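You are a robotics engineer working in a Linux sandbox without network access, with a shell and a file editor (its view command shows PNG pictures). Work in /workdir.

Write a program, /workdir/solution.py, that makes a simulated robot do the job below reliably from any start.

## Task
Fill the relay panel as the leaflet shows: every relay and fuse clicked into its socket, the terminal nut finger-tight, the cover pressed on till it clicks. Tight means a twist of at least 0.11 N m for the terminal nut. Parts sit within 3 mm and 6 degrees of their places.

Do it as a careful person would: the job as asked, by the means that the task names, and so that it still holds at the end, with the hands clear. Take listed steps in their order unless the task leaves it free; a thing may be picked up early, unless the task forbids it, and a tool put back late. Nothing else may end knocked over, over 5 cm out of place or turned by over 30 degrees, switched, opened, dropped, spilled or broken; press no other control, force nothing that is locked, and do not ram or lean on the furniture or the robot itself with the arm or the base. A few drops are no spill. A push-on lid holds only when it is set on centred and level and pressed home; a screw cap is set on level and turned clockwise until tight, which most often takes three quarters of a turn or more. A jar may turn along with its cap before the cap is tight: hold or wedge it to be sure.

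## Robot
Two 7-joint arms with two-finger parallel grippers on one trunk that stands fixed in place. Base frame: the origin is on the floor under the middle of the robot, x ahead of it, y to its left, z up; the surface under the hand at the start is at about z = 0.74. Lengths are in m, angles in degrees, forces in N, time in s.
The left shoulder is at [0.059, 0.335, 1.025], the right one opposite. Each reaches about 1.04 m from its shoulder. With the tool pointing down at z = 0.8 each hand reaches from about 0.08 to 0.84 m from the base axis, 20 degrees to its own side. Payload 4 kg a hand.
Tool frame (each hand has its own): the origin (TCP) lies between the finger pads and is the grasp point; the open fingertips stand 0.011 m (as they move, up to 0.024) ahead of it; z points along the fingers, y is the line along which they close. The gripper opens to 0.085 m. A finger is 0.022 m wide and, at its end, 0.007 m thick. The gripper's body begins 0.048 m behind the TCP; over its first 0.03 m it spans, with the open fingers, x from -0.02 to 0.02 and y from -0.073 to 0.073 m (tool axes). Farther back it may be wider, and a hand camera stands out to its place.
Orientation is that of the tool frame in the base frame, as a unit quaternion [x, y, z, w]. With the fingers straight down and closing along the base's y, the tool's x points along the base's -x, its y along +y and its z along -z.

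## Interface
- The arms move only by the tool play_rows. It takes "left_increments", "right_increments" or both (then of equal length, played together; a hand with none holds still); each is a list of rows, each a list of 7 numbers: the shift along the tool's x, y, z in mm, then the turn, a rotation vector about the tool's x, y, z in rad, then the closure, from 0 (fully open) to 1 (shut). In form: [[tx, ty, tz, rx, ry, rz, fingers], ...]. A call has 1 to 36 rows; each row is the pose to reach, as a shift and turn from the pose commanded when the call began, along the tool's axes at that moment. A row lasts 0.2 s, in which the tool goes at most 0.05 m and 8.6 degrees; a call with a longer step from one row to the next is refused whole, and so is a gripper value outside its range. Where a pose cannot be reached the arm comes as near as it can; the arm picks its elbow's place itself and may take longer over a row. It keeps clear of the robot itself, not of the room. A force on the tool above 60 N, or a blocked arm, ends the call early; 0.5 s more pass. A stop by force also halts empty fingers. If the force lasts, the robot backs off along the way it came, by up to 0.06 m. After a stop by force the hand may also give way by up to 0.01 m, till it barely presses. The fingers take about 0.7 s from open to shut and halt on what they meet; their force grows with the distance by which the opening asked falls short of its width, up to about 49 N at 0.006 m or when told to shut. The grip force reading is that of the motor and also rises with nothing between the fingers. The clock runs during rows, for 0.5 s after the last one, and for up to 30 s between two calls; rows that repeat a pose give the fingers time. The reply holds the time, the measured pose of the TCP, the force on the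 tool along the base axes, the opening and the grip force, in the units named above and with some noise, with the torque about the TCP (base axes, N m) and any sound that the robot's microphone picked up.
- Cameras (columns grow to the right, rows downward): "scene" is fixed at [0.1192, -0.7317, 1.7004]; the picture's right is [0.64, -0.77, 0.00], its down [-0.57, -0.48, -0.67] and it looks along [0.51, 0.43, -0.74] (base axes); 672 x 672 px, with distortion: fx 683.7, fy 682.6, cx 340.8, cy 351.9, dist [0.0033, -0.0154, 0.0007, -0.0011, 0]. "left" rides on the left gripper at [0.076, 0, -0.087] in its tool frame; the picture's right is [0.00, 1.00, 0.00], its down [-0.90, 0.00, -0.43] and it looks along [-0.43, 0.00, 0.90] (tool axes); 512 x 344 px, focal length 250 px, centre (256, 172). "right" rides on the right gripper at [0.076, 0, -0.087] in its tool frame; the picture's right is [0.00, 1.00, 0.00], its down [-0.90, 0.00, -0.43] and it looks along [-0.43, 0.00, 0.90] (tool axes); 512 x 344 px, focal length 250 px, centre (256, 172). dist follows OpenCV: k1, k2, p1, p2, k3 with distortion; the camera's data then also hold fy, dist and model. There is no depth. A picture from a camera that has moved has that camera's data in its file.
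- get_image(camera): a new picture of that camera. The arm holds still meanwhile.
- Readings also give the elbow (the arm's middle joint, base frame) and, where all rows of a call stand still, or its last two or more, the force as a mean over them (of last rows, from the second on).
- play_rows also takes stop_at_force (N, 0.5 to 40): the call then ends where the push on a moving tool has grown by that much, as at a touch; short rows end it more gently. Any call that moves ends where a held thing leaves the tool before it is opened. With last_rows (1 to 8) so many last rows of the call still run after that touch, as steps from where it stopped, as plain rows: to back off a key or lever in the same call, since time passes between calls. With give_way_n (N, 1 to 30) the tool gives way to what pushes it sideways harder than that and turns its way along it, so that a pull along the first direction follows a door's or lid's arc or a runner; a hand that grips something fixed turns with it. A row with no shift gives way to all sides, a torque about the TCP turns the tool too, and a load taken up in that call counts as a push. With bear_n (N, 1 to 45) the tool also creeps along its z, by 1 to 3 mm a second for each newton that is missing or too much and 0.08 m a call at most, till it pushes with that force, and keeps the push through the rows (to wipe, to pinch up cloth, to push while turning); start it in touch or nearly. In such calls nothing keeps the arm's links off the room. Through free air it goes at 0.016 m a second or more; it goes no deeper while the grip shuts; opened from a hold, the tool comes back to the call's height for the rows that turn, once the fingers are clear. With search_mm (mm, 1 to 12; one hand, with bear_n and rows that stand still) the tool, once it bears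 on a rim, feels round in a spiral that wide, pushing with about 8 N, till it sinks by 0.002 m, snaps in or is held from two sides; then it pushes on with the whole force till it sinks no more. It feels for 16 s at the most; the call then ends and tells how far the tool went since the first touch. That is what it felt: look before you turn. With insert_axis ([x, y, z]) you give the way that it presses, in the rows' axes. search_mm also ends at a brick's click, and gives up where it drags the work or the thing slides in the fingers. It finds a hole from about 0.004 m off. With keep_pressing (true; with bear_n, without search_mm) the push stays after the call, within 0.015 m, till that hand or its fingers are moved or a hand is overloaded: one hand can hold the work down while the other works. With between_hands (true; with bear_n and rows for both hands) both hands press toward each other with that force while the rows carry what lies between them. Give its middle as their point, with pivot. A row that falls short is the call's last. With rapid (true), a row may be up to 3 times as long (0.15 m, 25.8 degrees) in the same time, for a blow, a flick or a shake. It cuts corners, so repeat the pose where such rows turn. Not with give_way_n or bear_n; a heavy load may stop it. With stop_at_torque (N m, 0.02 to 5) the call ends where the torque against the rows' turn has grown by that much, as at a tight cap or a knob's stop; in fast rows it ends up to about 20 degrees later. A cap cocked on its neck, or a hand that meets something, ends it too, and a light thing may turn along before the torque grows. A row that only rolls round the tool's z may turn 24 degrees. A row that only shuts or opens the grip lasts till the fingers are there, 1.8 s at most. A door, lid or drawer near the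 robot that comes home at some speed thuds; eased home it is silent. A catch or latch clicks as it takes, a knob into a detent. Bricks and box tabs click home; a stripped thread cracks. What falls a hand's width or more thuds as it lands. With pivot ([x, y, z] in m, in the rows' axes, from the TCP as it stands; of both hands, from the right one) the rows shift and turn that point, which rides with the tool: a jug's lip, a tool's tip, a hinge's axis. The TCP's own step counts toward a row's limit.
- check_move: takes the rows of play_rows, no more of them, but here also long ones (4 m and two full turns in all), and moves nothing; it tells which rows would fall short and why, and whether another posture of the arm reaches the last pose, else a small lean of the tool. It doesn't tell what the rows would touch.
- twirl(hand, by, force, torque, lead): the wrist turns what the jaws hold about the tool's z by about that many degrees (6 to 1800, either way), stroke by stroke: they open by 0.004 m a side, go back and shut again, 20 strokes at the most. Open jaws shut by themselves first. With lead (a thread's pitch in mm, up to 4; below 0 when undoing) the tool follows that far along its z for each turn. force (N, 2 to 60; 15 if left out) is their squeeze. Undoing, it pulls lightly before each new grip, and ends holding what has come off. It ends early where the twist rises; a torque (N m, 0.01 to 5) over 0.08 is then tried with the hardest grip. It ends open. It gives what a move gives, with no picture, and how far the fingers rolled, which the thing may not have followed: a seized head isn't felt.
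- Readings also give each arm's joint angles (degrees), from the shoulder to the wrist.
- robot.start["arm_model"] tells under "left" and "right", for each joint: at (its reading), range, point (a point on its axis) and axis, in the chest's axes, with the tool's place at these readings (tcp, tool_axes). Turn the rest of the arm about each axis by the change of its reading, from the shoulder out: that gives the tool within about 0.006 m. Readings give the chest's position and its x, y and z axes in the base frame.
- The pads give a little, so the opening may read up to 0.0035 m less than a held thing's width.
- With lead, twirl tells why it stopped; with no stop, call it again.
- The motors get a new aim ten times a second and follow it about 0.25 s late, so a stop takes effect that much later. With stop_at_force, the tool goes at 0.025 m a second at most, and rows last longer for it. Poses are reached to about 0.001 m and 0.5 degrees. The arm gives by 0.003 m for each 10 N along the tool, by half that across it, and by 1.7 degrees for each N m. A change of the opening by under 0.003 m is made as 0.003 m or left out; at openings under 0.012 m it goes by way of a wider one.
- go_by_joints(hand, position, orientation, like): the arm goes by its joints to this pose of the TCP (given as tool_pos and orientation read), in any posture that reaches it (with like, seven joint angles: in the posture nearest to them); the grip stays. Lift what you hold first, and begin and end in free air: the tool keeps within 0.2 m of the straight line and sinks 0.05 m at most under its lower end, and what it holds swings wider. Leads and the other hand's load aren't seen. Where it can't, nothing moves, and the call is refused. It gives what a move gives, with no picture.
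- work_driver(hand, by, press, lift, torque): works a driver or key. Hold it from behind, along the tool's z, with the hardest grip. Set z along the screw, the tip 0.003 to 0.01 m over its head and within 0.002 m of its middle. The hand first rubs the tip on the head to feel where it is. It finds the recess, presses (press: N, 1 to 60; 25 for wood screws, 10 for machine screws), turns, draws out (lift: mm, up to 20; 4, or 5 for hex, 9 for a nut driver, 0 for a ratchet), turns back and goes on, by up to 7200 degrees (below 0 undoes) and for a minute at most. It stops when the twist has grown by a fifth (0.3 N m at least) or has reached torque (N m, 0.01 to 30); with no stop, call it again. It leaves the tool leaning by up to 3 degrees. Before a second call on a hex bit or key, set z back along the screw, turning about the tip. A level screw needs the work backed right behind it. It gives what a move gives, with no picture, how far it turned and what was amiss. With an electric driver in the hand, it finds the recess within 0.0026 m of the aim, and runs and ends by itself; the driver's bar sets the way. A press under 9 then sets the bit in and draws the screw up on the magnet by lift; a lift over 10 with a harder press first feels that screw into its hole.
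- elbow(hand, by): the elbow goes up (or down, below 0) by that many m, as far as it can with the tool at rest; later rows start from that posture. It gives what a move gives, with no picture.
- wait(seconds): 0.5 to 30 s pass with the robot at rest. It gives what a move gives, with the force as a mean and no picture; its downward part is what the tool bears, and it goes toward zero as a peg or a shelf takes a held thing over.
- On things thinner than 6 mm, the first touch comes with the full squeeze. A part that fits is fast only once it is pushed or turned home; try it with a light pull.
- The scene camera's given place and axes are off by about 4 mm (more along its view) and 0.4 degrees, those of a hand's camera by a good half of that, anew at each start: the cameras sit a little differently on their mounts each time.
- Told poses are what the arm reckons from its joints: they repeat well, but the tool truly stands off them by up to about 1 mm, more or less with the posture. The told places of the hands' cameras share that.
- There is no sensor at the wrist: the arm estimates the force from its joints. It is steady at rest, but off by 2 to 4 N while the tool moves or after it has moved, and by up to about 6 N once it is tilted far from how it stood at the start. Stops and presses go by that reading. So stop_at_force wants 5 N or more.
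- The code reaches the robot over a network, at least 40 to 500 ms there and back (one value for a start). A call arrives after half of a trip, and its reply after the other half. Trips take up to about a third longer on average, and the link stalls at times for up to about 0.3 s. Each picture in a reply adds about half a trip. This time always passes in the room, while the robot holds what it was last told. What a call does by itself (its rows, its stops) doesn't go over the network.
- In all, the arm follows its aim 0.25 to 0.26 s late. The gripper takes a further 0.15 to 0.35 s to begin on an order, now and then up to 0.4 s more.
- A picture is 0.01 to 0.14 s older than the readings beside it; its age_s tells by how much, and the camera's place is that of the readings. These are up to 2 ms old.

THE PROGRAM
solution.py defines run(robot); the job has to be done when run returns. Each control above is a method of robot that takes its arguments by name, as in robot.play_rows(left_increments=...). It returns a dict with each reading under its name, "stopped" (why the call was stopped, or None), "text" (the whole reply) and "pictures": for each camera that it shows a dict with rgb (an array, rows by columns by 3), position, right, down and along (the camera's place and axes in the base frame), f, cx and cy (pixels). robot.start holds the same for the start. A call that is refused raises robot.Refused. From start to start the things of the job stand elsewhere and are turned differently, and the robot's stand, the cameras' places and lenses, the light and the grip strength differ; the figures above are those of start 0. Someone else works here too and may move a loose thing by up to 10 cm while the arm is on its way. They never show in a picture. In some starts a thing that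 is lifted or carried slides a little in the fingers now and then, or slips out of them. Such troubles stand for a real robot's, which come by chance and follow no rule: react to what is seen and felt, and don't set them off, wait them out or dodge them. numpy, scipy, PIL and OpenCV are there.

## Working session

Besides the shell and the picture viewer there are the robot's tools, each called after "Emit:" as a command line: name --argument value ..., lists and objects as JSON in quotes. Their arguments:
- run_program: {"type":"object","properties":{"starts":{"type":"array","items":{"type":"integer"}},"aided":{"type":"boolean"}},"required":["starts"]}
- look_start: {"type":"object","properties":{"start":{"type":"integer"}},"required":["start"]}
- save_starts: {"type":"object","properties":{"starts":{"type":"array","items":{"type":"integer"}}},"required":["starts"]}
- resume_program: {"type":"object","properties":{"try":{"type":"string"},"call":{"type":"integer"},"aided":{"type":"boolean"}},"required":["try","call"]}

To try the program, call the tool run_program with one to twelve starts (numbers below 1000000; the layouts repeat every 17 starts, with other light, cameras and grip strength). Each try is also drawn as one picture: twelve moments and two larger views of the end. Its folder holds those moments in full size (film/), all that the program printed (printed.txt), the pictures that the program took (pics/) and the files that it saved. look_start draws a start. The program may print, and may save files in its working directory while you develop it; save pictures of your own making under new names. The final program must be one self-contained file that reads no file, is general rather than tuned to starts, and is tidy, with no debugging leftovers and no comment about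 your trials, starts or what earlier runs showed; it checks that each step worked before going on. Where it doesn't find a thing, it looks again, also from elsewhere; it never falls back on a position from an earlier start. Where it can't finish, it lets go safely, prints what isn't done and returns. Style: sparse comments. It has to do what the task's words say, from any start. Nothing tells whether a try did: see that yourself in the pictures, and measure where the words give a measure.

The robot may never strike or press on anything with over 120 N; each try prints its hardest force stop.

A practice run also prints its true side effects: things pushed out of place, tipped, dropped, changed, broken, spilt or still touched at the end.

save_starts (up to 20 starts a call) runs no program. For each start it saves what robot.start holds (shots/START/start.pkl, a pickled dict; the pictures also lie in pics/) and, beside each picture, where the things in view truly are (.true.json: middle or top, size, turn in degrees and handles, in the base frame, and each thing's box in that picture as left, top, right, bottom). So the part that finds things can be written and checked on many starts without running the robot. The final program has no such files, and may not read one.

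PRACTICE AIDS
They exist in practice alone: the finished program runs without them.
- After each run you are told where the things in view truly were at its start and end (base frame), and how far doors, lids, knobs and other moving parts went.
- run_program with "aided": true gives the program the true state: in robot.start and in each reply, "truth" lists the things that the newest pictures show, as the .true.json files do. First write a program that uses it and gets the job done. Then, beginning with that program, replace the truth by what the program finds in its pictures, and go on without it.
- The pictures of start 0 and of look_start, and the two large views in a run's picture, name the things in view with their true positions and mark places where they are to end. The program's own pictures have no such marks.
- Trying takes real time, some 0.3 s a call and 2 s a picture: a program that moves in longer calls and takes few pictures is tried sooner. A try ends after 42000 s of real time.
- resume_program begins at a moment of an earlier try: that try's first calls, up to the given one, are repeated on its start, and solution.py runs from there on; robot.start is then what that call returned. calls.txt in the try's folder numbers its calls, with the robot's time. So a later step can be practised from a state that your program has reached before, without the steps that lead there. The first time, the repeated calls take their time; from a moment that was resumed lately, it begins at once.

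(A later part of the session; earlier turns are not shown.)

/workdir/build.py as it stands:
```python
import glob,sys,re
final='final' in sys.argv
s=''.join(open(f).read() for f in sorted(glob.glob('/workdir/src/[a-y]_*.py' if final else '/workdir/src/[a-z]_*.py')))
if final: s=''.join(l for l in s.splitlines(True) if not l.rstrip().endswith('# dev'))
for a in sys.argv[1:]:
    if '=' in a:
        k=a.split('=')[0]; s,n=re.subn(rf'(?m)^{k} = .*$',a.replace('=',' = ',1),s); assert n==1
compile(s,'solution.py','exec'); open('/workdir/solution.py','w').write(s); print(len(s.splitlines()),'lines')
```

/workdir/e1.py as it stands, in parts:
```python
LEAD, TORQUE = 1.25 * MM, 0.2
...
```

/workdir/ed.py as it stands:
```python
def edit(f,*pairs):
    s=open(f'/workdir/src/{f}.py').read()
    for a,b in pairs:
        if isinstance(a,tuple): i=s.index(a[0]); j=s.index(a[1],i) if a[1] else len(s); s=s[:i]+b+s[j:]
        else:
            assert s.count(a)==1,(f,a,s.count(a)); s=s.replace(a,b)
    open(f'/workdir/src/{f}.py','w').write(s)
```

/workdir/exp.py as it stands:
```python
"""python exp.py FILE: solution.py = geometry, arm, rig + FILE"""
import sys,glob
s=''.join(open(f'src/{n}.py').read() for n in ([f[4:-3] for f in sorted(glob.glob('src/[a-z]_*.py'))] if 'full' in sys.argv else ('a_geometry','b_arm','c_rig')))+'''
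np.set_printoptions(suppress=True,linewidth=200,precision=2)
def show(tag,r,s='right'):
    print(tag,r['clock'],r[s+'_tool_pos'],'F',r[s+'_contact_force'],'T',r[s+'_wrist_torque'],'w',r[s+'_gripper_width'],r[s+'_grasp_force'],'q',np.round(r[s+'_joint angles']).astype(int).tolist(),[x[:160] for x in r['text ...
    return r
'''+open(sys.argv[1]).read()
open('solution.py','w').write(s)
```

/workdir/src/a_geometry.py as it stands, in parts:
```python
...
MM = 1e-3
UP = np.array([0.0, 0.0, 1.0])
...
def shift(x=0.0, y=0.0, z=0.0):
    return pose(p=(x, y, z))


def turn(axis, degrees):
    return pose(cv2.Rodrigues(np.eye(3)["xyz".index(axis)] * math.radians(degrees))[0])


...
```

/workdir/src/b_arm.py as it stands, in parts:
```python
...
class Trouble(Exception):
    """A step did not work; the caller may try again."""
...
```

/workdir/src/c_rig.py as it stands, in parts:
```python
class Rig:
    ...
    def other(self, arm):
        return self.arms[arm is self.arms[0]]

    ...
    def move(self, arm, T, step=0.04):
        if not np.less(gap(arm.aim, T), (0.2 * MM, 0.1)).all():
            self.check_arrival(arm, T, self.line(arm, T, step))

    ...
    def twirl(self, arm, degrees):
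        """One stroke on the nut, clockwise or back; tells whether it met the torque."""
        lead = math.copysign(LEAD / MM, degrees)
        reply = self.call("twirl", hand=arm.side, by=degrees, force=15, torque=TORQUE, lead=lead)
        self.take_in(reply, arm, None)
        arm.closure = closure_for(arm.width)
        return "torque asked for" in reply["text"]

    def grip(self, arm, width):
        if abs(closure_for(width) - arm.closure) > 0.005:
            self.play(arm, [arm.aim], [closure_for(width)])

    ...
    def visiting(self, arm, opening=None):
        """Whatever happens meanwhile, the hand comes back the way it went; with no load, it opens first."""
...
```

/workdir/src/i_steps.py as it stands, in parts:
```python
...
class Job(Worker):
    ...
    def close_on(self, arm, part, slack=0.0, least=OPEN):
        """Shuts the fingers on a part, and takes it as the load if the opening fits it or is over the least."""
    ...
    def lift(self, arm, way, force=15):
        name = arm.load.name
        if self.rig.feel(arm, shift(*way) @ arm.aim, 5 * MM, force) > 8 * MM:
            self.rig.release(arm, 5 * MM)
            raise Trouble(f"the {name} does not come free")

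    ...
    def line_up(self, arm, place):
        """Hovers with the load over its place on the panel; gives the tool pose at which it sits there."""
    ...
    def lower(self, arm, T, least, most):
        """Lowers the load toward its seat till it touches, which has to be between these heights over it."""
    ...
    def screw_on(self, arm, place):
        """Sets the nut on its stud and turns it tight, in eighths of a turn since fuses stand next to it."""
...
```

Emit:
resume_program --try "027_start151" --call 1208 --aided true

```text
start 151: the program ran to its end; ended at 2856 s after 123 calls; force stops 0; side effects: none; picture: runs/028_start151/film.png
truly, at the start (base frame, m): grey panel relay middle [0.477, 0.393, 0.754], turned -23.0 degrees; black panel relay middle [0.695, 0.481, 0.754], turned -161.0 degrees; purple panel relay middle [0.498, 0.047, 0.754], turned 32.0 degrees; black panel relay middle [0.761, 0.248, 0.758], turned -18.0 degrees; grey panel relay middle [0.493, 0.3, 0.754], turned 174.0 degrees; green thirty amp fuse middle [0.556, 0.267, 0.747], turned 39.0 degrees; blue sixty amp fuse middle [0.437, 0.155, 0.744], turned 111.0 degrees; yellow twenty amp fuse middle [0.818, 0.413, 0.744], turned 57.0 degrees; red fifty amp fuse middle [0.672, 0.359, 0.752], turned -8.0 degrees; orange forty amp fuse middle [0.586, 0.36, 0.765], turned -112.0 degrees; red fifty amp fuse middle [0.562, -0.109, 0.744], turned -102.0 degrees; yellow twenty amp fuse middle [0.698, 0.156, 0.748], turned -67.0 degrees; orange forty amp fuse middle [0.748, 0.147, 0.752], turned 7.0 degrees; green thirty amp fuse middle [0.761, 0.17, 0.744], turned -21.0 degrees; blue sixty amp fuse middle [0.571, 0.175, 0.75], turned -43.0 degrees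; terminal nut middle [0.718, -0.286, 0.749], turned -158.0 degrees
truly, at the end (base frame, m): grey panel relay middle [0.716, -0.088, 0.79], turned 90.0 degrees; black panel relay middle [0.716, 0.05, 0.79], turned 90.0 degrees; purple panel relay middle [0.716, 0.004, 0.79], turned 90.0 degrees; black panel relay middle [0.716, -0.042, 0.79], turned 90.0 degrees; grey panel relay middle [0.716, 0.096, 0.79], turned -90.0 degrees; green thirty amp fuse middle [0.662, -0.042, 0.788], turned 90.0 degrees; blue sixty amp fuse middle [0.623, 0.051, 0.788], turned 90.0 degrees; yellow twenty amp fuse middle [0.662, 0.05, 0.788], turned -90.0 degrees; red fifty amp fuse middle [0.623, -0.042, 0.788], turned 90.0 degrees; orange forty amp fuse middle [0.662, 0.004, 0.788], turned 90.0 degrees; red fifty amp fuse middle [0.662, 0.096, 0.788], turned -90.0 degrees; yellow twenty amp fuse middle [0.623, 0.004, 0.788], turned 90.0 degrees; orange forty amp fuse middle [0.623, -0.087, 0.79], turned -90.0 degrees; green thirty amp fuse middle [0.623, 0.096, 0.788], turned 90.0 degrees; blue sixty amp fuse middle [0.662, -0.087, 0.789], turned 90.0 degrees; terminal nut middle [0.642, -0.122, 0.794], turned -134.0 degrees
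right [('oran', [-18, 31, -35], 0), ('blue', [21, 31, -35], 0), ('term', [1, -3, -22], 0)]
2 [1.4 1.9 0.6] [('oran', [-19, 31, -35], 3), ('blue', [21, 31, -35], 0), ('term', [1, -3, -22], 0)]
3 [1.4 2.5 0.3] [('oran', [-18, 31, -35], 2), ('blue', [21, 31, -35], 0), ('term', [1, -3, -23], 0)]
6 [ 1.2  2.1 -0.4] [('oran', [-19, 32, -34], 6), ('blue', [21, 32, -35], 0), ('term', [1, -3, -23], 0)]
8 [ 1.9  1.2 -0.3] [('oran', [-18, 32, -34], 5), ('blue', [21, 32, -35], 0), ('term', [1, -3, -23], 0)]
10 [ 2.   2.  -2.1] [('oran', [-19, 32, -33], 6), ('blue', [21, 32, -35], 0), ('term', [1, -3, -24], 0)]
11 [ 1.2 -0.1 -2.4] [('oran', [-18, 32, -34], 5), ('blue', [21, 32, -35], 0), ('term', [1, -3, -24], 0)]
19 [ 1.6  2.2 -3.2] [('oran', [-19, 32, -33], 7), ('blue', [21, 32, -35], 1), ('term', [1, -3, -25], 0)]
23 [ 0.8  0.1 -3.8] [('oran', [-18, 32, -33], 6), ('blue', [21, 32, -35], 1), ('term', [1, -3, -26], 0)]
30 [ 2.   1.5 -3.8] [('oran', [-18, 32, -33], 7), ('blue', [21, 32, -35], 1), ('term', [1, -3, -27], 0)]
37 [ 1.7  2.1 -6.5] [('oran', [-19, 32, -33], 8), ('blue', [21, 32, -35], 1), ('term', [1, -3, -28], 0)]
38 [ 1.9  1.2 -5.3] [('oran', [-18, 32, -33], 7), ('blue', [21, 32, -35], 1), ('term', [1, -3, -28], 0)]
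43 [ 1.9  2.  -6.2] [('oran', [-19, 33, -33], 8), ('blue', [21, 32, -35], 1), ('term', [1, -3, -29], 0)]
45 [ 2.   1.6 -7.2] [('oran', [-18, 33, -33], 8), ('blue', [21, 32, -35], 2), ('term', [1, -3, -29], 0)]
47 [ 0.7  1.9 -7.4] [('oran', [-18, 32, -33], 7), ('blue', [21, 32, -35], 2), ('term', [1, -3, -29], 0)]
strokes 49 tight 2
y -1.4 -0.6 1.9 2.5 0.6 0.9 2.1 0.8 1.2 0.8 2.0 -0.1 0.6 0.8 0.7 -0.6 1.0 0.4 0.9 2.2 0.9 0.9 2.0 0.1 1.1 -0.2 0.5 0.5 -0.3 1.0 1.5 1.1 1.5 1.4 2.2 2.2 -1.5 2.1 1.2 1.3 -0.2 -0.1 -0.3 2.0 1.3 1.6 2.4 1.9 0.6
x 0.9 2.2 1.4 1.4 2.0 1.9 1.2 2.0 1.9 1.7 2.0 1.2 1.7 2.0 1.5 2.1 1.7 0.9 1.8 1.6 1.9 1.8 2.1 0.8 1.8 0.8 1.4 1.4 1.5 1.8 2.0 1.8 2.1 2.1 2.3 2.3 1.2 1.7 1.9 2.1 0.4 1.9 1.1 1.9 2.0 2.0 1.9 0.7 -0.9
[('oran', [-18, 32, -33], 7), ('blue', [21, 32, -34], 2), ('term', [1, -3, -29], 0)]
```

```bash
cd /workdir; sed -i 's/^BIAS, RAMP = .*/BIAS, RAMP = 5.0, 1/' e1.py; python exp.py e1.py
```

```text
(no output)
```

Emit:
resume_program --try "027_start151" --call 1208 --aided true

```text
start 151: the program ran to its end; ended at 2850 s after 108 calls; force stops 0; side effects: none; picture: runs/029_start151/film.png
truly, at the start (base frame, m): grey panel relay middle [0.477, 0.393, 0.754], turned -23.0 degrees; black panel relay middle [0.695, 0.481, 0.754], turned -161.0 degrees; purple panel relay middle [0.498, 0.047, 0.754], turned 32.0 degrees; black panel relay middle [0.761, 0.248, 0.758], turned -18.0 degrees; grey panel relay middle [0.493, 0.3, 0.754], turned 174.0 degrees; green thirty amp fuse middle [0.556, 0.267, 0.747], turned 39.0 degrees; blue sixty amp fuse middle [0.437, 0.155, 0.744], turned 111.0 degrees; yellow twenty amp fuse middle [0.818, 0.413, 0.744], turned 57.0 degrees; red fifty amp fuse middle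 [0.672, 0.359, 0.752], turned -8.0 degrees; orange forty amp fuse middle [0.586, 0.36, 0.765], turned -112.0 degrees; red fifty amp fuse middle [0.562, -0.109, 0.744], turned -102.0 degrees; yellow twenty amp fuse middle [0.698, 0.156, 0.748], turned -67.0 degrees; orange forty amp fuse middle [0.748, 0.147, 0.752], turned 7.0 degrees; green thirty amp fuse middle [0.761, 0.17, 0.744], turned -21.0 degrees; blue sixty amp fuse middle [0.571, 0.175, 0.75], turned -43.0 degrees; terminal nut middle [0.718, -0.286, 0.749], turned -158.0 degrees
truly, at the end (base frame, m): grey panel relay middle [0.716, -0.088, 0.79], turned 90.0 degrees; black panel relay middle [0.716, 0.05, 0.79], turned 90.0 degrees; purple panel relay middle [0.716, 0.004, 0.79], turned 90.0 degrees; black panel relay middle [0.716, -0.042, 0.79], turned 90.0 degrees; grey panel relay middle [0.716, 0.096, 0.79], turned -90.0 degrees; green thirty amp fuse middle [0.662, -0.042, 0.788], turned 90.0 degrees; blue sixty amp fuse middle [0.623, 0.051, 0.788], turned 90.0 degrees; yellow twenty amp fuse middle [0.662, 0.05, 0.788], turned -90.0 degrees; red fifty amp fuse middle [0.623, -0.042, 0.788], turned 90.0 degrees; orange forty amp fuse middle [0.662, 0.004, 0.788], turned 90.0 degrees; red fifty amp fuse middle [0.662, 0.096, 0.788], turned -90.0 degrees; yellow twenty amp fuse middle [0.623, 0.004, 0.788], turned 90.0 degrees; orange forty amp fuse middle [0.623, -0.088, 0.788], turned -90.0 degrees; green thirty amp fuse middle [0.623, 0.096, 0.788], turned 90.0 degrees; blue sixty amp fuse middle [0.662, -0.088, 0.788], turned 90.0 degrees; terminal nut middle [0.642, -0.122, 0.794], turned -134.0 degrees
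right [('oran', [-18, 31, -35], 0), ('blue', [21, 31, -35], 0), ('term', [1, -3, -22], 0)]
5 [ 1.  -3.7 -0.9] [('oran', [-18, 31, -35], 0), ('blue', [21, 31, -35], 0), ('term', [1, -3, -23], 0)]
strokes 49 tight 2
y -0.4 -4.2 -4.3 -4.6 -5.1 -3.7 -4.4 -4.4 -4.7 -4.4 -4.0 -4.4 -4.2 -4.4 -4.1 -4.2 -4.6 -4.4 -5.0 -4.1 -3.9 -4.7 -4.5 -3.6 -4.5 -4.8 -4.3 -4.6 -4.8 -4.4 -4.6 -4.9 -4.4 -4.1 -3.6 -4.4 -4.1 -4.2 -4.4 -4.2 -4.6 -3.6 -4.4 -4.5 -5.1 -4.1 -4.3 -4.5 -4.5
x 1.6 0.6 0.1 0.0 0.4 1.0 1.6 0.0 1.6 1.5 1.0 1.3 0.3 0.6 1.0 -0.1 0.1 0.3 0.2 0.3 1.2 0.2 0.3 1.0 0.8 0.9 0.3 0.8 0.9 0.3 0.1 0.9 0.3 0.9 1.0 1.5 0.9 1.9 0.2 0.5 0.4 1.1 0.1 0.3 0.7 1.9 1.5 1.1 1.7
[('oran', [-18, 31, -35], 0), ('blue', [21, 31, -35], 0), ('term', [1, -3, -29], 0)]
```

```bash
cd /workdir; cp -r src src_bak8; grep -h 'press_top ->' runs/02[0-6]_start*/log.txt | awk '{print $(NF-1), $NF}' | sort | uniq -c | sort -k3 -n | awk '{printf "%s:%s(x%s) ", $2,$3,$1}'; echo
cat > e2.py <<'E'
from ed import edit
edit('i_steps',
(('    def screw_on(self', '    def fetch_cover'), '''    def screw_on(self, arm, place):
        """Sets the nut on its stud and turns it tight: in eighths of a turn and a little aside, to spare the fuses."""
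        rig, bench, part = self.rig, self.bench, arm.load
        T = self.line_up(arm, place)
        self.measured = False
        with rig.visiting(arm):
            height = self.lower(arm, T, 4 * MM, 0.013)
            part, arm.load = replace(part, T=shift(z=height) @ T @ part.T), None
            start = shift(*(part.at - 2 * MM * bench.panel[:3, 1] - arm.aim[:3, 3])[:2]) @ arm.aim
            self.note(aside=(start - arm.aim)[:2, 3] * 1e3)  # dev
            self.may_brush(part.at, 0.05)

            def stroke(depth, degrees):
                rig.move(arm, start @ shift(z=np.clip(depth, 0, height)) @ turn("z", max(0, -degrees)))
                return rig.twirl(arm, degrees)

            rig.twirl(arm, 45)
            depth, tight = LEAD / 8, 0
            while tight < 2 and depth < height + 3 * MM:
                tight = tight + 1 if stroke(depth, 45) else 0
                depth += LEAD / 8
            self.note(height=height, depth=depth)  # dev
            if tight < 2 or depth < height - 2.5 * MM:
                for back in np.arange(min(depth, height), -MM, -LEAD / 8):
                    stroke(back, -45)
                self.close_on(arm, part)
                self.lift(arm, 0.02 * UP)
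                raise Trouble("the nut did not run down its thread")
            bench.seated.append(replace(part, T=bench.panel @ place))
            rig.move(arm, shift(z=0.03) @ arm.aim, 0.015)

'''),
('''            self.brushed += [other for other in bench.seated if other not in self.brushed
                             and np.linalg.norm(other.at - part.at) < (0.05 if grip.pull is None else 0.07)]
''','''            self.may_brush(part.at, 0.05 if grip.pull is None else 0.07)
'''),
('''    def reach_for(self''','''    def may_brush(self, point, reach):
        """Notes the seated parts around a point where the fingers work, so that they are checked afterward."""
        self.brushed += [part for part in self.bench.seated
                         if part not in self.brushed and np.linalg.norm(part.at - point) < reach]

    def reach_for(self'''))
edit('z_dev',("""if 'cover' in t['name'] or 'nut' in t['name']])""","""if 'cover' in t['name'] or 'nut' in t['name']], 'tilts', [t['tilt'] for t in REC.last or [] if 'fuse' in t['name'] or 'relay' in t['name']])"""))
E
python e2.py; grep -n "^def shift" -A3 src/a_geometry.py; cat src/g_bench.py | sed -n 1,75p; python build.py
```

```text
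fuse:-1.8(x2) fuse:-1.6(x1) fuse:-1.5(x3) fuse:-1.4(x1) fuse:-1.3(x2) fuse:-1.2(x4) relay:-1.1(x1) fuse:-1.1(x2) relay:-1.0(x1) fuse:-1.0(x12) relay:-0.9(x1) fuse:-0.9(x3) fuse:-0.8(x13) relay:-0.7(x1) fuse:-0.7(x9) fuse:-0.6(x9) relay:-0.6(x9) relay:-0.5(x6) fuse:-0.5(x9) relay:-0.4(x5) fuse:-0.4(x7) fuse:-0.3(x2) relay:-0.3(x5) relay:-0.2(x1) relay:-0.1(x5) fuse:0.0(x1) relay:-0.0(x1) relay:0.0(x7) ->:clicked(x37) relay:0.1(x9) relay:0.2(x4) fuse:0.5(x1) relay:0.5(x2) relay:0.6(x1) relay:0.7(x2) relay:0.8(x3) relay:0.9(x1) relay:1.0(x5) relay:1.1(x1) relay:1.3(x2) 
33:def shift(x=0.0, y=0.0, z=0.0):
34-    return pose(p=(x, y, z))
35-
36-


# ---------------------------------------------------------------- what is known of the table

STOCK = Counter((kind, colour) for step in STEPS[:-1] for kind, colour, _ in step)
DULL = ("grey", "black")
LEAST_QUALITY = {"grey": 0.04, "black": 0.17}


class Bench:
    def __init__(self):
        self.panel = self.tray = self.leaflet = self.cover = self.tray_place = None
        self.loose, self.seated, self.ruled_out = [], [], []

    def fixtures(self, but=None):
        things = [(self.panel, PANEL_BOXES), (self.tray, TRAY_BOXES)]
        if self.leaflet is not None:
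            things.append((self.leaflet @ LEAFLET_FACE, LEAFLET_BOXES))
        things += [(part.T, part.kind.boxes) for part in (*self.seated, self.cover) if part and part is not but]
        return [(T, boxes) for T, boxes in things if T is not None]

    def things(self, but=None):
        return self.fixtures(but) + [(part.T, part.kind.boxes) for part in self.loose if part is not but]

    def solids(self, but=None, more=()):
        walls = [] if self.panel is None else [(shift(*self.panel[:3, 3]), WALLS)]
        return Solids([TABLE_TOP, *walls, *self.things(but), *more])

    def missing(self):
        return STOCK - Counter((part.kind, part.colour) for part in self.loose + self.seated)

    def undone(self, steps):
        """The parts of these steps that are not on their places."""
        return [(kind, colour, place) for step in steps for kind, colour, place in step
                if not any(np.allclose(part.T, self.panel @ place) for part in self.seated)]

    def of_sort(self, kind, colour):
        return [part for part in self.loose if (part.kind, part.colour) == (kind, colour)]

    def find_fixtures(self, views, cameras):
        """Finds the large things in views from all over the table, and blocks them out of these views."""
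        self.tray = self.leaflet = self.cover = None
        if self.panel is None:
            found = [search_flat(views, probes, range(-30, 31, 2)) for probes in (PANEL_PROBES, TRAY_PROBES)]
            if found[0][1] < 0.35:
                raise Trouble("the panel is not to be seen")
            shapes, poses = zip(*((shape, T) for shape, (T, score) in zip((PANEL, TRAY), found) if score > 0.35))
            radii = (6, 6, 5, 5, 4, 4, 3, 3, 2, 2, 2, 1.5, 1.5, 1.5)
            self.panel = adjust(views, shapes, poses, (5, 5, 0, 0, 0, 2), radii, cameras)[0]
        self.block_out(views)
        self.tray = find_flat(views, TRAY, TRAY_PROBES, range(-44, 45, 2), 0.5)
        self.tray_place = self.tray if self.tray_place is None else self.tray_place
        self.block_out(views)
        self.leaflet = find_flat(views, LEAFLET, LEAFLET_PROBES, range(-44, 45, 2), 0.5)
        self.find_cover(views)
        self.block_out(views)

    def find_cover(self, views):
        T = find_flat(views, COVER.whole, COVER_PROBES, range(0, 180, 4), 0.6)
        self.cover = None if T is None else Part(COVER, "black", T)

    def update_cover(self, views):
        """Measures the cover by its handle; tells whether that is still there, and if not, looks for it."""
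        fit = Fit(views, "black", self.cover.at)
        self.cover.T = fit.settle(COVER.bare, self.cover.T, (6, 6, 1.5, 0.5, 0.5, 4), (3 * MM, MM, 0))
        if fit.quality(COVER.bare, self.cover.T) > 0.35:
            return True
        self.find_cover(views)
        return False

    def block_out(self, views, but=None):
        for view, (T, boxes) in itertools.product(views, self.fixtures(but)):
            view.block(T, boxes)

    def over_panel(self, point):
2365 lines
```

Emit:
run_program --starts '[151,106,115,2,107,132,133,344,5005,14]' --aided true

```text
start 151: the program ran to its end; ended at 3295 s after 1372 calls; force stops 0; side effects: none; picture: runs/030_start151/film.png
truly, at the start (base frame, m): grey panel relay middle [0.477, 0.393, 0.754], turned -23.0 degrees; black panel relay middle [0.695, 0.481, 0.754], turned -161.0 degrees; purple panel relay middle [0.498, 0.047, 0.754], turned 32.0 degrees; black panel relay middle [0.761, 0.248, 0.758], turned -18.0 degrees; grey panel relay middle [0.493, 0.3, 0.754], turned 174.0 degrees; green thirty amp fuse middle [0.556, 0.267, 0.747], turned 39.0 degrees; blue sixty amp fuse middle [0.437, 0.155, 0.744], turned 111.0 degrees; yellow twenty amp fuse middle [0.818, 0.413, 0.744], turned 57.0 degrees; red fifty amp fuse middle [0.672, 0.359, 0.752], turned -8.0 degrees; orange forty amp fuse middle [0.586, 0.36, 0.765], turned -112.0 degrees; red fifty amp fuse middle [0.562, -0.109, 0.744], turned -102.0 degrees; yellow twenty amp fuse middle [0.698, 0.156, 0.748], turned -67.0 degrees; orange forty amp fuse middle [0.748, 0.147, 0.752], turned 7.0 degrees; green thirty amp fuse middle [0.761, 0.17, 0.744], turned -21.0 degrees; blue sixty amp fuse middle [0.571, 0.175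, 0.75], turned -43.0 degrees; terminal nut middle [0.718, -0.286, 0.749], turned -158.0 degrees
truly, at the end (base frame, m): grey panel relay middle [0.716, -0.088, 0.79], turned 90.0 degrees; black panel relay middle [0.716, 0.05, 0.79], turned 90.0 degrees; purple panel relay middle [0.716, 0.004, 0.79], turned -90.0 degrees; black panel relay middle [0.716, -0.042, 0.79], turned 90.0 degrees; grey panel relay middle [0.716, 0.096, 0.79], turned -90.0 degrees; green thirty amp fuse middle [0.662, -0.042, 0.788], turned 90.0 degrees; blue sixty amp fuse middle [0.623, 0.05, 0.788], turned 90.0 degrees; yellow twenty amp fuse middle [0.662, 0.05, 0.788], turned -90.0 degrees; red fifty amp fuse middle [0.623, -0.042, 0.788], turned 90.0 degrees; orange forty amp fuse middle [0.662, 0.004, 0.788], turned 90.0 degrees; red fifty amp fuse middle [0.662, 0.096, 0.788], turned 90.0 degrees; yellow twenty amp fuse middle [0.623, 0.004, 0.788], turned 90.0 degrees; orange forty amp fuse middle [0.623, -0.088, 0.788], turned -90.0 degrees; green thirty amp fuse middle [0.623, 0.096, 0.788], turned 90.0 degrees; blue sixty amp fuse middle [0.662, -0.088, 0.788], turned 90.0 degrees; terminal nut middle [0.642, -0.122, 0.794], turned 90.0 degrees
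seated 17 clock 3295 real 2566 cpu 78

start 106: the program ran to its end; ended at 2065 s after 967 calls; force stops 1, the hardest at 60 N; side effects: none; picture: runs/030_start106/film.png
truly, at the start (base frame, m): grey panel relay middle [0.737, -0.126, 0.754], turned -22.0 degrees; black panel relay middle [0.661, 0.242, 0.754], turned -162.0 degrees; purple panel relay middle [0.722, 0.152, 0.759], turned -26.0 degrees; black panel relay middle [0.678, 0.298, 0.754], turned -169.0 degrees; grey panel relay middle [0.444, 0.098, 0.754], turned 136.0 degrees; green thirty amp fuse middle [0.839, 0.119, 0.744], turned -74.0 degrees; blue sixty amp fuse middle [0.732, 0.009, 0.744], turned 117.0 degrees; yellow twenty amp fuse middle [0.731, -0.065, 0.744], turned 119.0 degrees; red fifty amp fuse middle [0.506, -0.152, 0.744], turned 99.0 degrees; orange forty amp fuse middle [0.343, -0.08, 0.744], turned -98.0 degrees; red fifty amp fuse middle [0.727, -0.218, 0.744], turned 177.0 degrees; yellow twenty amp fuse middle [0.397, 0.262, 0.744], turned 46.0 degrees; orange forty amp fuse middle [0.499, -0.058, 0.744], turned 41.0 degrees; green thirty amp fuse middle [0.473, 0.018, 0.744], turned 134.0 degrees; blue sixty amp fuse middle [0.875, 0.057, 0.744], turned -40.0 degrees; terminal nut middle [0.462, -0.164, 0.749], turned 46.0 degrees
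truly, at the end (base frame, m): grey panel relay middle [0.666, -0.288, 0.791], turned 90.0 degrees; black panel relay middle [0.666, -0.15, 0.79], turned 90.0 degrees; purple panel relay middle [0.666, -0.195, 0.79], turned -90.0 degrees; black panel relay middle [0.667, -0.241, 0.791], turned 90.0 degrees; grey panel relay middle [0.666, -0.103, 0.79], turned 90.0 degrees; green thirty amp fuse middle [0.573, -0.103, 0.788], turned 90.0 degrees; blue sixty amp fuse middle [0.612, -0.288, 0.788], turned 90.0 degrees; yellow twenty amp fuse middle [0.573, -0.196, 0.788], turned 90.0 degrees; red fifty amp fuse middle [0.612, -0.104, 0.788], turned 90.0 degrees; orange forty amp fuse middle [0.612, -0.196, 0.788], turned 90.0 degrees; red fifty amp fuse middle [0.573, -0.241, 0.788], turned 90.0 degrees; yellow twenty amp fuse middle [0.612, -0.149, 0.788], turned 90.0 degrees; orange forty amp fuse middle [0.573, -0.288, 0.788], turned 90.0 degrees; green thirty amp fuse middle [0.612, -0.241, 0.788], turned 90.0 degrees; blue sixty amp fuse middle [0.573, -0.15, 0.788], turned 90.0 degrees; terminal nut middle [0.592, -0.322, 0.794], turned 28.0 degrees
seated 17 clock 2065 real 1718 cpu 38

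start 115: the program ran to its end; ended at 2214 s after 979 calls; force stops 0; side effects: none; picture: runs/030_start115/film.png
truly, at the start (base frame, m): grey panel relay middle [0.667, 0.275, 0.762], turned -127.0 degrees; black panel relay middle [0.499, -0.016, 0.754], turned 6.0 degrees; purple panel relay middle [0.67, 0.388, 0.754], turned -180.0 degrees; black panel relay middle [0.558, 0.109, 0.758], turned -173.0 degrees; grey panel relay middle [0.462, 0.037, 0.754], turned -101.0 degrees; green thirty amp fuse middle [0.521, -0.19, 0.744], turned -89.0 degrees; blue sixty amp fuse middle [0.537, 0.372, 0.744], turned 164.0 degrees; yellow twenty amp fuse middle [0.384, 0.117, 0.744], turned 84.0 degrees; red fifty amp fuse middle [0.87, 0.227, 0.744], turned 57.0 degrees; orange forty amp fuse middle [0.482, 0.134, 0.744], turned 127.0 degrees; red fifty amp fuse middle [0.763, 0.164, 0.744], turned 90.0 degrees; yellow twenty amp fuse middle [0.553, 0.05, 0.744], turned -129.0 degrees; orange forty amp fuse middle [0.774, 0.088, 0.744], turned -107.0 degrees; green thirty amp fuse middle [0.55, 0.254, 0.744], turned -42.0 degrees; blue sixty amp fuse middle [0.699, 0.22, 0.761], turned 0.0 degrees; terminal nut middle [0.44, -0.158, 0.749], turned 135.0 degrees
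truly, at the end (base frame, m): grey panel relay middle [0.716, -0.187, 0.79], turned -90.0 degrees; black panel relay middle [0.716, -0.049, 0.79], turned -90.0 degrees; purple panel relay middle [0.716, -0.095, 0.79], turned 90.0 degrees; black panel relay middle [0.716, -0.142, 0.791], turned 90.0 degrees; grey panel relay middle [0.716, -0.004, 0.79], turned -90.0 degrees; green thirty amp fuse middle [0.662, -0.142, 0.788], turned 90.0 degrees; blue sixty amp fuse middle [0.662, -0.188, 0.788], turned 90.0 degrees; yellow twenty amp fuse middle [0.623, -0.095, 0.788], turned 90.0 degrees; red fifty amp fuse middle [0.623, -0.142, 0.788], turned -90.0 degrees; orange forty amp fuse middle [0.662, -0.095, 0.788], turned -90.0 degrees; red fifty amp fuse middle [0.662, -0.003, 0.788], turned 90.0 degrees; yellow twenty amp fuse middle [0.662, -0.049, 0.788], turned 90.0 degrees; orange forty amp fuse middle [0.623, -0.188, 0.788], turned 90.0 degrees; green thirty amp fuse middle [0.623, -0.003, 0.788], turned 90.0 degrees; blue sixty amp fuse middle [0.623, -0.049, 0.788], turned 90.0 degrees; terminal nut middle [0.642, -0.222, 0.794], turned 135.0 degrees
seated 17 clock 2214 real 1780 cpu 38

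start 2: the program ran to its end; ended at 2244 s after 971 calls; force stops 0; side effects: none; picture: runs/030_start2/film.png
truly, at the start (base frame, m): grey panel relay middle [0.375, 0.297, 0.754], turned -74.0 degrees; black panel relay middle [0.507, 0.121, 0.757], turned 178.0 degrees; purple panel relay middle [0.807, 0.237, 0.754], turned -14.0 degrees; black panel relay middle [0.389, 0.037, 0.754], turned 143.0 degrees; grey panel relay middle [0.476, 0.027, 0.754], turned -117.0 degrees; green thirty amp fuse middle [0.705, 0.242, 0.751], turned 38.0 degrees; blue sixty amp fuse middle [0.766, 0.175, 0.744], turned 119.0 degrees; yellow twenty amp fuse middle [0.438, 0.279, 0.744], turned -41.0 degrees; red fifty amp fuse middle [0.403, -0.123, 0.744], turned 36.0 degrees; orange forty amp fuse middle [0.472, -0.11, 0.744], turned 53.0 degrees; red fifty amp fuse middle [0.421, 0.373, 0.744], turned 97.0 degrees; yellow twenty amp fuse middle [0.605, 0.354, 0.744], turned 4.0 degrees; orange forty amp fuse middle [0.759, 0.084, 0.744], turned -120.0 degrees; green thirty amp fuse middle [0.37, 0.142, 0.744], turned 56.0 degrees; blue sixty amp fuse middle [0.763, -0.06, 0.744], turned 53.0 degrees; terminal nut middle [0.451, -0.423, 0.749], turned 17.0 degrees
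truly, at the end (base frame, m): grey panel relay middle [0.666, -0.187, 0.79], turned 90.0 degrees; black panel relay middle [0.666, -0.142, 0.79], turned 90.0 degrees; purple panel relay middle [0.666, -0.096, 0.79], turned 90.0 degrees; black panel relay middle [0.666, -0.049, 0.79], turned 90.0 degrees; grey panel relay middle [0.666, -0.004, 0.79], turned 90.0 degrees; green thirty amp fuse middle [0.573, -0.004, 0.788], turned -90.0 degrees; blue sixty amp fuse middle [0.612, -0.187, 0.788], turned 90.0 degrees; yellow twenty amp fuse middle [0.573, -0.095, 0.788], turned 90.0 degrees; red fifty amp fuse middle [0.612, -0.004, 0.788], turned 90.0 degrees; orange forty amp fuse middle [0.612, -0.096, 0.788], turned -90.0 degrees; red fifty amp fuse middle [0.573, -0.142, 0.788], turned 90.0 degrees; yellow twenty amp fuse middle [0.612, -0.049, 0.788], turned 90.0 degrees; orange forty amp fuse middle [0.573, -0.187, 0.788], turned 90.0 degrees; green thirty amp fuse middle [0.612, -0.142, 0.788], turned 90.0 degrees; blue sixty amp fuse middle [0.573, -0.05, 0.788], turned 90.0 degrees; terminal nut middle [0.592, -0.222, 0.794], turned 44.0 degrees
seated 17 clock 2244 real 1780 cpu 48

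start 107: the program ran to its end; ended at 2217 s after 880 calls; force stops 0; side effects: none; picture: runs/030_start107/film.png
truly, at the start (base frame, m): grey panel relay middle [0.501, 0.177, 0.754], turned -164.0 degrees; black panel relay middle [0.506, 0.304, 0.754], turned 77.0 degrees; purple panel relay middle [0.371, 0.042, 0.754], turned 77.0 degrees; black panel relay middle [0.745, 0.132, 0.754], turned -88.0 degrees; grey panel relay middle [0.388, 0.327, 0.754], turned 145.0 degrees; green thirty amp fuse middle [0.451, 0.393, 0.744], turned 126.0 degrees; blue sixty amp fuse middle [0.417, 0.158, 0.744], turned 5.0 degrees; yellow twenty amp fuse middle [0.765, 0.19, 0.744], turned -84.0 degrees; red fifty amp fuse middle [0.35, 0.179, 0.744], turned -178.0 degrees; orange forty amp fuse middle [0.469, 0.069, 0.744], turned -173.0 degrees; red fifty amp fuse middle [0.588, 0.459, 0.744], turned 111.0 degrees; yellow twenty amp fuse middle [0.485, 0.469, 0.744], turned 69.0 degrees; orange forty amp fuse middle [0.752, 0.375, 0.744], turned 98.0 degrees; green thirty amp fuse middle [0.47, 0.13, 0.744], turned 91.0 degrees; blue sixty amp fuse middle [0.598, 0.17, 0.747], turned -5.0 degrees; terminal nut middle [0.456, -0.092, 0.749], turned -131.0 degrees
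truly, at the end (base frame, m): grey panel relay middle [0.666, 0.096, 0.79], turned 90.0 degrees; black panel relay middle [0.666, 0.051, 0.79], turned 90.0 degrees; purple panel relay middle [0.666, 0.005, 0.79], turned 90.0 degrees; black panel relay middle [0.666, -0.041, 0.79], turned 90.0 degrees; grey panel relay middle [0.666, -0.088, 0.79], turned 91.0 degrees; green thirty amp fuse middle [0.612, -0.041, 0.788], turned 90.0 degrees; blue sixty amp fuse middle [0.612, -0.088, 0.788], turned 90.0 degrees; yellow twenty amp fuse middle [0.612, 0.051, 0.788], turned 90.0 degrees; red fifty amp fuse middle [0.612, 0.097, 0.788], turned 90.0 degrees; orange forty amp fuse middle [0.612, 0.005, 0.788], turned 90.0 degrees; red fifty amp fuse middle [0.573, -0.041, 0.788], turned -90.0 degrees; yellow twenty amp fuse middle [0.573, 0.005, 0.788], turned -90.0 degrees; orange forty amp fuse middle [0.573, -0.087, 0.788], turned 90.0 degrees; green thirty amp fuse middle [0.573, 0.097, 0.788], turned -90.0 degrees; blue sixty amp fuse middle [0.573, 0.051, 0.788], turned -90.0 degrees; terminal nut middle [0.592, -0.122, 0.794], turned -134.0 degrees
seated 17 clock 2216 real 1768 cpu 33

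start 132: the program ran to its end; ended at 2173 s after 1007 calls; force stops 0; side effects: none; picture: runs/030_start132/film.png
truly, at the start (base frame, m): grey panel relay middle [0.667, 0.275, 0.762], turned -127.0 degrees; black panel relay middle [0.499, -0.016, 0.754], turned 6.0 degrees; purple panel relay middle [0.67, 0.388, 0.754], turned -180.0 degrees; black panel relay middle [0.558, 0.109, 0.758], turned -173.0 degrees; grey panel relay middle [0.462, 0.037, 0.754], turned -101.0 degrees; green thirty amp fuse middle [0.521, -0.19, 0.744], turned -89.0 degrees; blue sixty amp fuse middle [0.537, 0.372, 0.744], turned 164.0 degrees; yellow twenty amp fuse middle [0.384, 0.117, 0.744], turned 84.0 degrees; red fifty amp fuse middle [0.87, 0.227, 0.744], turned 57.0 degrees; orange forty amp fuse middle [0.482, 0.134, 0.744], turned 127.0 degrees; red fifty amp fuse middle [0.763, 0.164, 0.744], turned 90.0 degrees; yellow twenty amp fuse middle [0.553, 0.05, 0.744], turned -129.0 degrees; orange forty amp fuse middle [0.774, 0.088, 0.744], turned -107.0 degrees; green thirty amp fuse middle [0.55, 0.254, 0.744], turned -42.0 degrees; blue sixty amp fuse middle [0.699, 0.22, 0.761], turned 0.0 degrees; terminal nut middle [0.44, -0.158, 0.749], turned 135.0 degrees
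truly, at the end (base frame, m): grey panel relay middle [0.716, -0.188, 0.791], turned -90.0 degrees; black panel relay middle [0.716, -0.049, 0.79], turned 90.0 degrees; purple panel relay middle [0.716, -0.095, 0.79], turned 90.0 degrees; black panel relay middle [0.716, -0.142, 0.79], turned 90.0 degrees; grey panel relay middle [0.716, -0.003, 0.79], turned 90.0 degrees; green thirty amp fuse middle [0.662, -0.141, 0.788], turned 90.0 degrees; blue sixty amp fuse middle [0.662, -0.188, 0.788], turned 90.0 degrees; yellow twenty amp fuse middle [0.623, -0.095, 0.788], turned 90.0 degrees; red fifty amp fuse middle [0.623, -0.141, 0.788], turned 90.0 degrees; orange forty amp fuse middle [0.662, -0.095, 0.788], turned 90.0 degrees; red fifty amp fuse middle [0.662, -0.003, 0.788], turned 90.0 degrees; yellow twenty amp fuse middle [0.662, -0.049, 0.788], turned 90.0 degrees; orange forty amp fuse middle [0.623, -0.187, 0.788], turned 90.0 degrees; green thirty amp fuse middle [0.623, -0.003, 0.788], turned 90.0 degrees; blue sixty amp fuse middle [0.623, -0.049, 0.788], turned 90.0 degrees; terminal nut middle [0.642, -0.222, 0.794], turned -179.0 degrees
seated 17 clock 2173 real 1772 cpu 38

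start 133: the program ran to its end; ended at 2547 s after 987 calls; force stops 1, the hardest at 60 N; side effects: none; picture: runs/030_start133/film.png
truly, at the start (base frame, m): grey panel relay middle [0.768, 0.142, 0.754], turned 92.0 degrees; black panel relay middle [0.465, 0.294, 0.754], turned 100.0 degrees; purple panel relay middle [0.803, 0.206, 0.754], turned 109.0 degrees; black panel relay middle [0.688, 0.35, 0.754], turned -94.0 degrees; grey panel relay middle [0.738, -0.045, 0.754], turned -59.0 degrees; green thirty amp fuse middle [0.477, -0.106, 0.744], turned 90.0 degrees; blue sixty amp fuse middle [0.433, -0.178, 0.744], turned 105.0 degrees; yellow twenty amp fuse middle [0.33, 0.124, 0.744], turned 141.0 degrees; red fifty amp fuse middle [0.596, -0.006, 0.751], turned -172.0 degrees; orange forty amp fuse middle [0.482, -0.004, 0.744], turned -173.0 degrees; red fifty amp fuse middle [0.383, 0.012, 0.744], turned 62.0 degrees; yellow twenty amp fuse middle [0.443, 0.221, 0.744], turned 150.0 degrees; orange forty amp fuse middle [0.619, 0.174, 0.752], turned -74.0 degrees; green thirty amp fuse middle [0.448, 0.106, 0.744], turned -172.0 degrees; blue sixty amp fuse middle [0.605, 0.283, 0.749], turned -115.0 degrees; terminal nut middle [0.386, -0.13, 0.749], turned 159.0 degrees
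truly, at the end (base frame, m): grey panel relay middle [0.666, -0.053, 0.79], turned 90.0 degrees; black panel relay middle [0.666, -0.099, 0.791], turned 90.0 degrees; purple panel relay middle [0.666, -0.146, 0.79], turned 90.0 degrees; black panel relay middle [0.666, -0.192, 0.79], turned 90.0 degrees; grey panel relay middle [0.666, -0.237, 0.791], turned 90.0 degrees; green thirty amp fuse middle [0.612, -0.192, 0.788], turned 90.0 degrees; blue sixty amp fuse middle [0.612, -0.238, 0.788], turned 90.0 degrees; yellow twenty amp fuse middle [0.573, -0.146, 0.788], turned 90.0 degrees; red fifty amp fuse middle [0.573, -0.192, 0.788], turned 90.0 degrees; orange forty amp fuse middle [0.612, -0.146, 0.788], turned 90.0 degrees; red fifty amp fuse middle [0.612, -0.054, 0.788], turned 90.0 degrees; yellow twenty amp fuse middle [0.612, -0.1, 0.788], turned 90.0 degrees; orange forty amp fuse middle [0.573, -0.238, 0.788], turned 90.0 degrees; green thirty amp fuse middle [0.573, -0.054, 0.788], turned 90.0 degrees; blue sixty amp fuse middle [0.573, -0.1, 0.788], turned -90.0 degrees; terminal nut middle [0.592, -0.272, 0.794], turned -179.0 degrees
seated 17 clock 2546 real 1960 cpu 38

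start 344: the program ran to its end; ended at 2940 s after 1423 calls; force stops 0; side effects: none; picture: runs/030_start344/film.png
truly, at the start (base frame, m): grey panel relay middle [0.737, -0.126, 0.754], turned -22.0 degrees; black panel relay middle [0.661, 0.242, 0.754], turned -162.0 degrees; purple panel relay middle [0.722, 0.152, 0.759], turned -26.0 degrees; black panel relay middle [0.678, 0.298, 0.754], turned -169.0 degrees; grey panel relay middle [0.444, 0.098, 0.754], turned 136.0 degrees; green thirty amp fuse middle [0.839, 0.119, 0.744], turned -74.0 degrees; blue sixty amp fuse middle [0.732, 0.009, 0.744], turned 117.0 degrees; yellow twenty amp fuse middle [0.731, -0.065, 0.744], turned 119.0 degrees; red fifty amp fuse middle [0.506, -0.152, 0.744], turned 99.0 degrees; orange forty amp fuse middle [0.343, -0.08, 0.744], turned -98.0 degrees; red fifty amp fuse middle [0.727, -0.218, 0.744], turned 177.0 degrees; yellow twenty amp fuse middle [0.397, 0.262, 0.744], turned 46.0 degrees; orange forty amp fuse middle [0.499, -0.058, 0.744], turned 41.0 degrees; green thirty amp fuse middle [0.473, 0.018, 0.744], turned 134.0 degrees; blue sixty amp fuse middle [0.875, 0.057, 0.744], turned -40.0 degrees; terminal nut middle [0.462, -0.164, 0.749], turned 46.0 degrees
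truly, at the end (base frame, m): grey panel relay middle [0.666, -0.288, 0.791], turned 90.0 degrees; black panel relay middle [0.666, -0.15, 0.79], turned 90.0 degrees; purple panel relay middle [0.666, -0.196, 0.79], turned 90.0 degrees; black panel relay middle [0.666, -0.242, 0.79], turned -90.0 degrees; grey panel relay middle [0.666, -0.104, 0.79], turned 90.0 degrees; green thirty amp fuse middle [0.573, -0.103, 0.788], turned 90.0 degrees; blue sixty amp fuse middle [0.612, -0.288, 0.788], turned 90.0 degrees; yellow twenty amp fuse middle [0.573, -0.196, 0.788], turned 90.0 degrees; red fifty amp fuse middle [0.612, -0.104, 0.788], turned -90.0 degrees; orange forty amp fuse middle [0.612, -0.195, 0.788], turned -90.0 degrees; red fifty amp fuse middle [0.573, -0.242, 0.788], turned 90.0 degrees; yellow twenty amp fuse middle [0.612, -0.15, 0.788], turned 90.0 degrees; orange forty amp fuse middle [0.573, -0.288, 0.788], turned -90.0 degrees; green thirty amp fuse middle [0.612, -0.241, 0.788], turned -90.0 degrees; blue sixty amp fuse middle [0.573, -0.15, 0.788], turned 90.0 degrees; terminal nut middle [0.592, -0.322, 0.794], turned 90.0 degrees
seated 17 clock 2940 real 2367 cpu 71

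start 5005: the program ran to its end; ended at 2217 s after 908 calls; force stops 0; side effects: none; picture: runs/030_start5005/film.png
truly, at the start (base frame, m): grey panel relay middle [0.671, 0.371, 0.754], turned 59.0 degrees; black panel relay middle [0.525, 0.376, 0.754], turned -28.0 degrees; purple panel relay middle [0.732, 0.098, 0.754], turned 111.0 degrees; black panel relay middle [0.509, 0.152, 0.758], turned 164.0 degrees; grey panel relay middle [0.764, 0.312, 0.754], turned -74.0 degrees; green thirty amp fuse middle [0.866, 0.172, 0.744], turned 48.0 degrees; blue sixty amp fuse middle [0.361, 0.112, 0.744], turned -122.0 degrees; yellow twenty amp fuse middle [0.701, 0.173, 0.75], turned 104.0 degrees; red fifty amp fuse middle [0.505, -0.089, 0.744], turned -71.0 degrees; orange forty amp fuse middle [0.696, 0.232, 0.751], turned -94.0 degrees; red fifty amp fuse middle [0.76, -0.044, 0.744], turned -115.0 degrees; yellow twenty amp fuse middle [0.466, 0.291, 0.744], turned -154.0 degrees; orange forty amp fuse middle [0.428, -0.015, 0.744], turned -86.0 degrees; green thirty amp fuse middle [0.759, 0.201, 0.744], turned 66.0 degrees; blue sixty amp fuse middle [0.476, -0.008, 0.744], turned 132.0 degrees; terminal nut middle [0.744, -0.26, 0.749], turned 151.0 degrees
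truly, at the end (base frame, m): grey panel relay middle [0.666, -0.004, 0.79], turned 90.0 degrees; black panel relay middle [0.666, -0.049, 0.79], turned 90.0 degrees; purple panel relay middle [0.666, -0.096, 0.79], turned 90.0 degrees; black panel relay middle [0.666, -0.142, 0.79], turned 90.0 degrees; grey panel relay middle [0.666, -0.188, 0.79], turned 90.0 degrees; green thirty amp fuse middle [0.573, -0.004, 0.788], turned -90.0 degrees; blue sixty amp fuse middle [0.612, -0.188, 0.788], turned 90.0 degrees; yellow twenty amp fuse middle [0.573, -0.096, 0.788], turned -90.0 degrees; red fifty amp fuse middle [0.612, -0.005, 0.788], turned 90.0 degrees; orange forty amp fuse middle [0.573, -0.188, 0.788], turned 90.0 degrees; red fifty amp fuse middle [0.573, -0.142, 0.788], turned 90.0 degrees; yellow twenty amp fuse middle [0.612, -0.05, 0.788], turned 90.0 degrees; orange forty amp fuse middle [0.612, -0.096, 0.788], turned 90.0 degrees; green thirty amp fuse middle [0.612, -0.141, 0.788], turned 90.0 degrees; blue sixty amp fuse middle [0.573, -0.05, 0.788], turned 90.0 degrees; terminal nut middle [0.592, -0.222, 0.794], turned -179.0 degrees
seated 17 clock 2216 real 1770 cpu 34

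start 14: the program ran to its end; ended at 1917 s after 888 calls; force stops 0; side effects: none; picture: runs/030_start14/film.png
truly, at the start (base frame, m): grey panel relay middle [0.768, 0.142, 0.754], turned 92.0 degrees; black panel relay middle [0.465, 0.295, 0.754], turned 100.0 degrees; purple panel relay middle [0.802, 0.206, 0.754], turned 109.0 degrees; black panel relay middle [0.688, 0.351, 0.754], turned -94.0 degrees; grey panel relay middle [0.738, -0.045, 0.754], turned -59.0 degrees; green thirty amp fuse middle [0.477, -0.105, 0.744], turned 90.0 degrees; blue sixty amp fuse middle [0.433, -0.178, 0.744], turned 105.0 degrees; yellow twenty amp fuse middle [0.33, 0.124, 0.744], turned 141.0 degrees; red fifty amp fuse middle [0.596, -0.006, 0.751], turned -172.0 degrees; orange forty amp fuse middle [0.482, -0.004, 0.744], turned -173.0 degrees; red fifty amp fuse middle [0.383, 0.013, 0.744], turned 62.0 degrees; yellow twenty amp fuse middle [0.443, 0.221, 0.744], turned 150.0 degrees; orange forty amp fuse middle [0.619, 0.175, 0.752], turned -74.0 degrees; green thirty amp fuse middle [0.448, 0.106, 0.744], turned -172.0 degrees; blue sixty amp fuse middle [0.605, 0.283, 0.749], turned -115.0 degrees; terminal nut middle [0.386, -0.13, 0.749], turned 159.0 degrees
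truly, at the end (base frame, m): grey panel relay middle [0.666, -0.054, 0.79], turned 90.0 degrees; black panel relay middle [0.666, -0.1, 0.79], turned 90.0 degrees; purple panel relay middle [0.666, -0.146, 0.79], turned 90.0 degrees; black panel relay middle [0.666, -0.192, 0.79], turned 90.0 degrees; grey panel relay middle [0.666, -0.238, 0.79], turned 90.0 degrees; green thirty amp fuse middle [0.612, -0.191, 0.788], turned 90.0 degrees; blue sixty amp fuse middle [0.612, -0.237, 0.788], turned 90.0 degrees; yellow twenty amp fuse middle [0.573, -0.146, 0.788], turned 90.0 degrees; red fifty amp fuse middle [0.573, -0.191, 0.788], turned 90.0 degrees; orange forty amp fuse middle [0.612, -0.146, 0.788], turned 90.0 degrees; red fifty amp fuse middle [0.612, -0.053, 0.788], turned 90.0 degrees; yellow twenty amp fuse middle [0.612, -0.099, 0.788], turned 90.0 degrees; orange forty amp fuse middle [0.573, -0.237, 0.788], turned 90.0 degrees; green thirty amp fuse middle [0.573, -0.054, 0.788], turned 90.0 degrees; blue sixty amp fuse middle [0.573, -0.099, 0.788], turned 90.0 degrees; terminal nut middle [0.592, -0.272, 0.794], turned 136.0 degrees
seated 17 clock 1916 real 1553 cpu 35
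```

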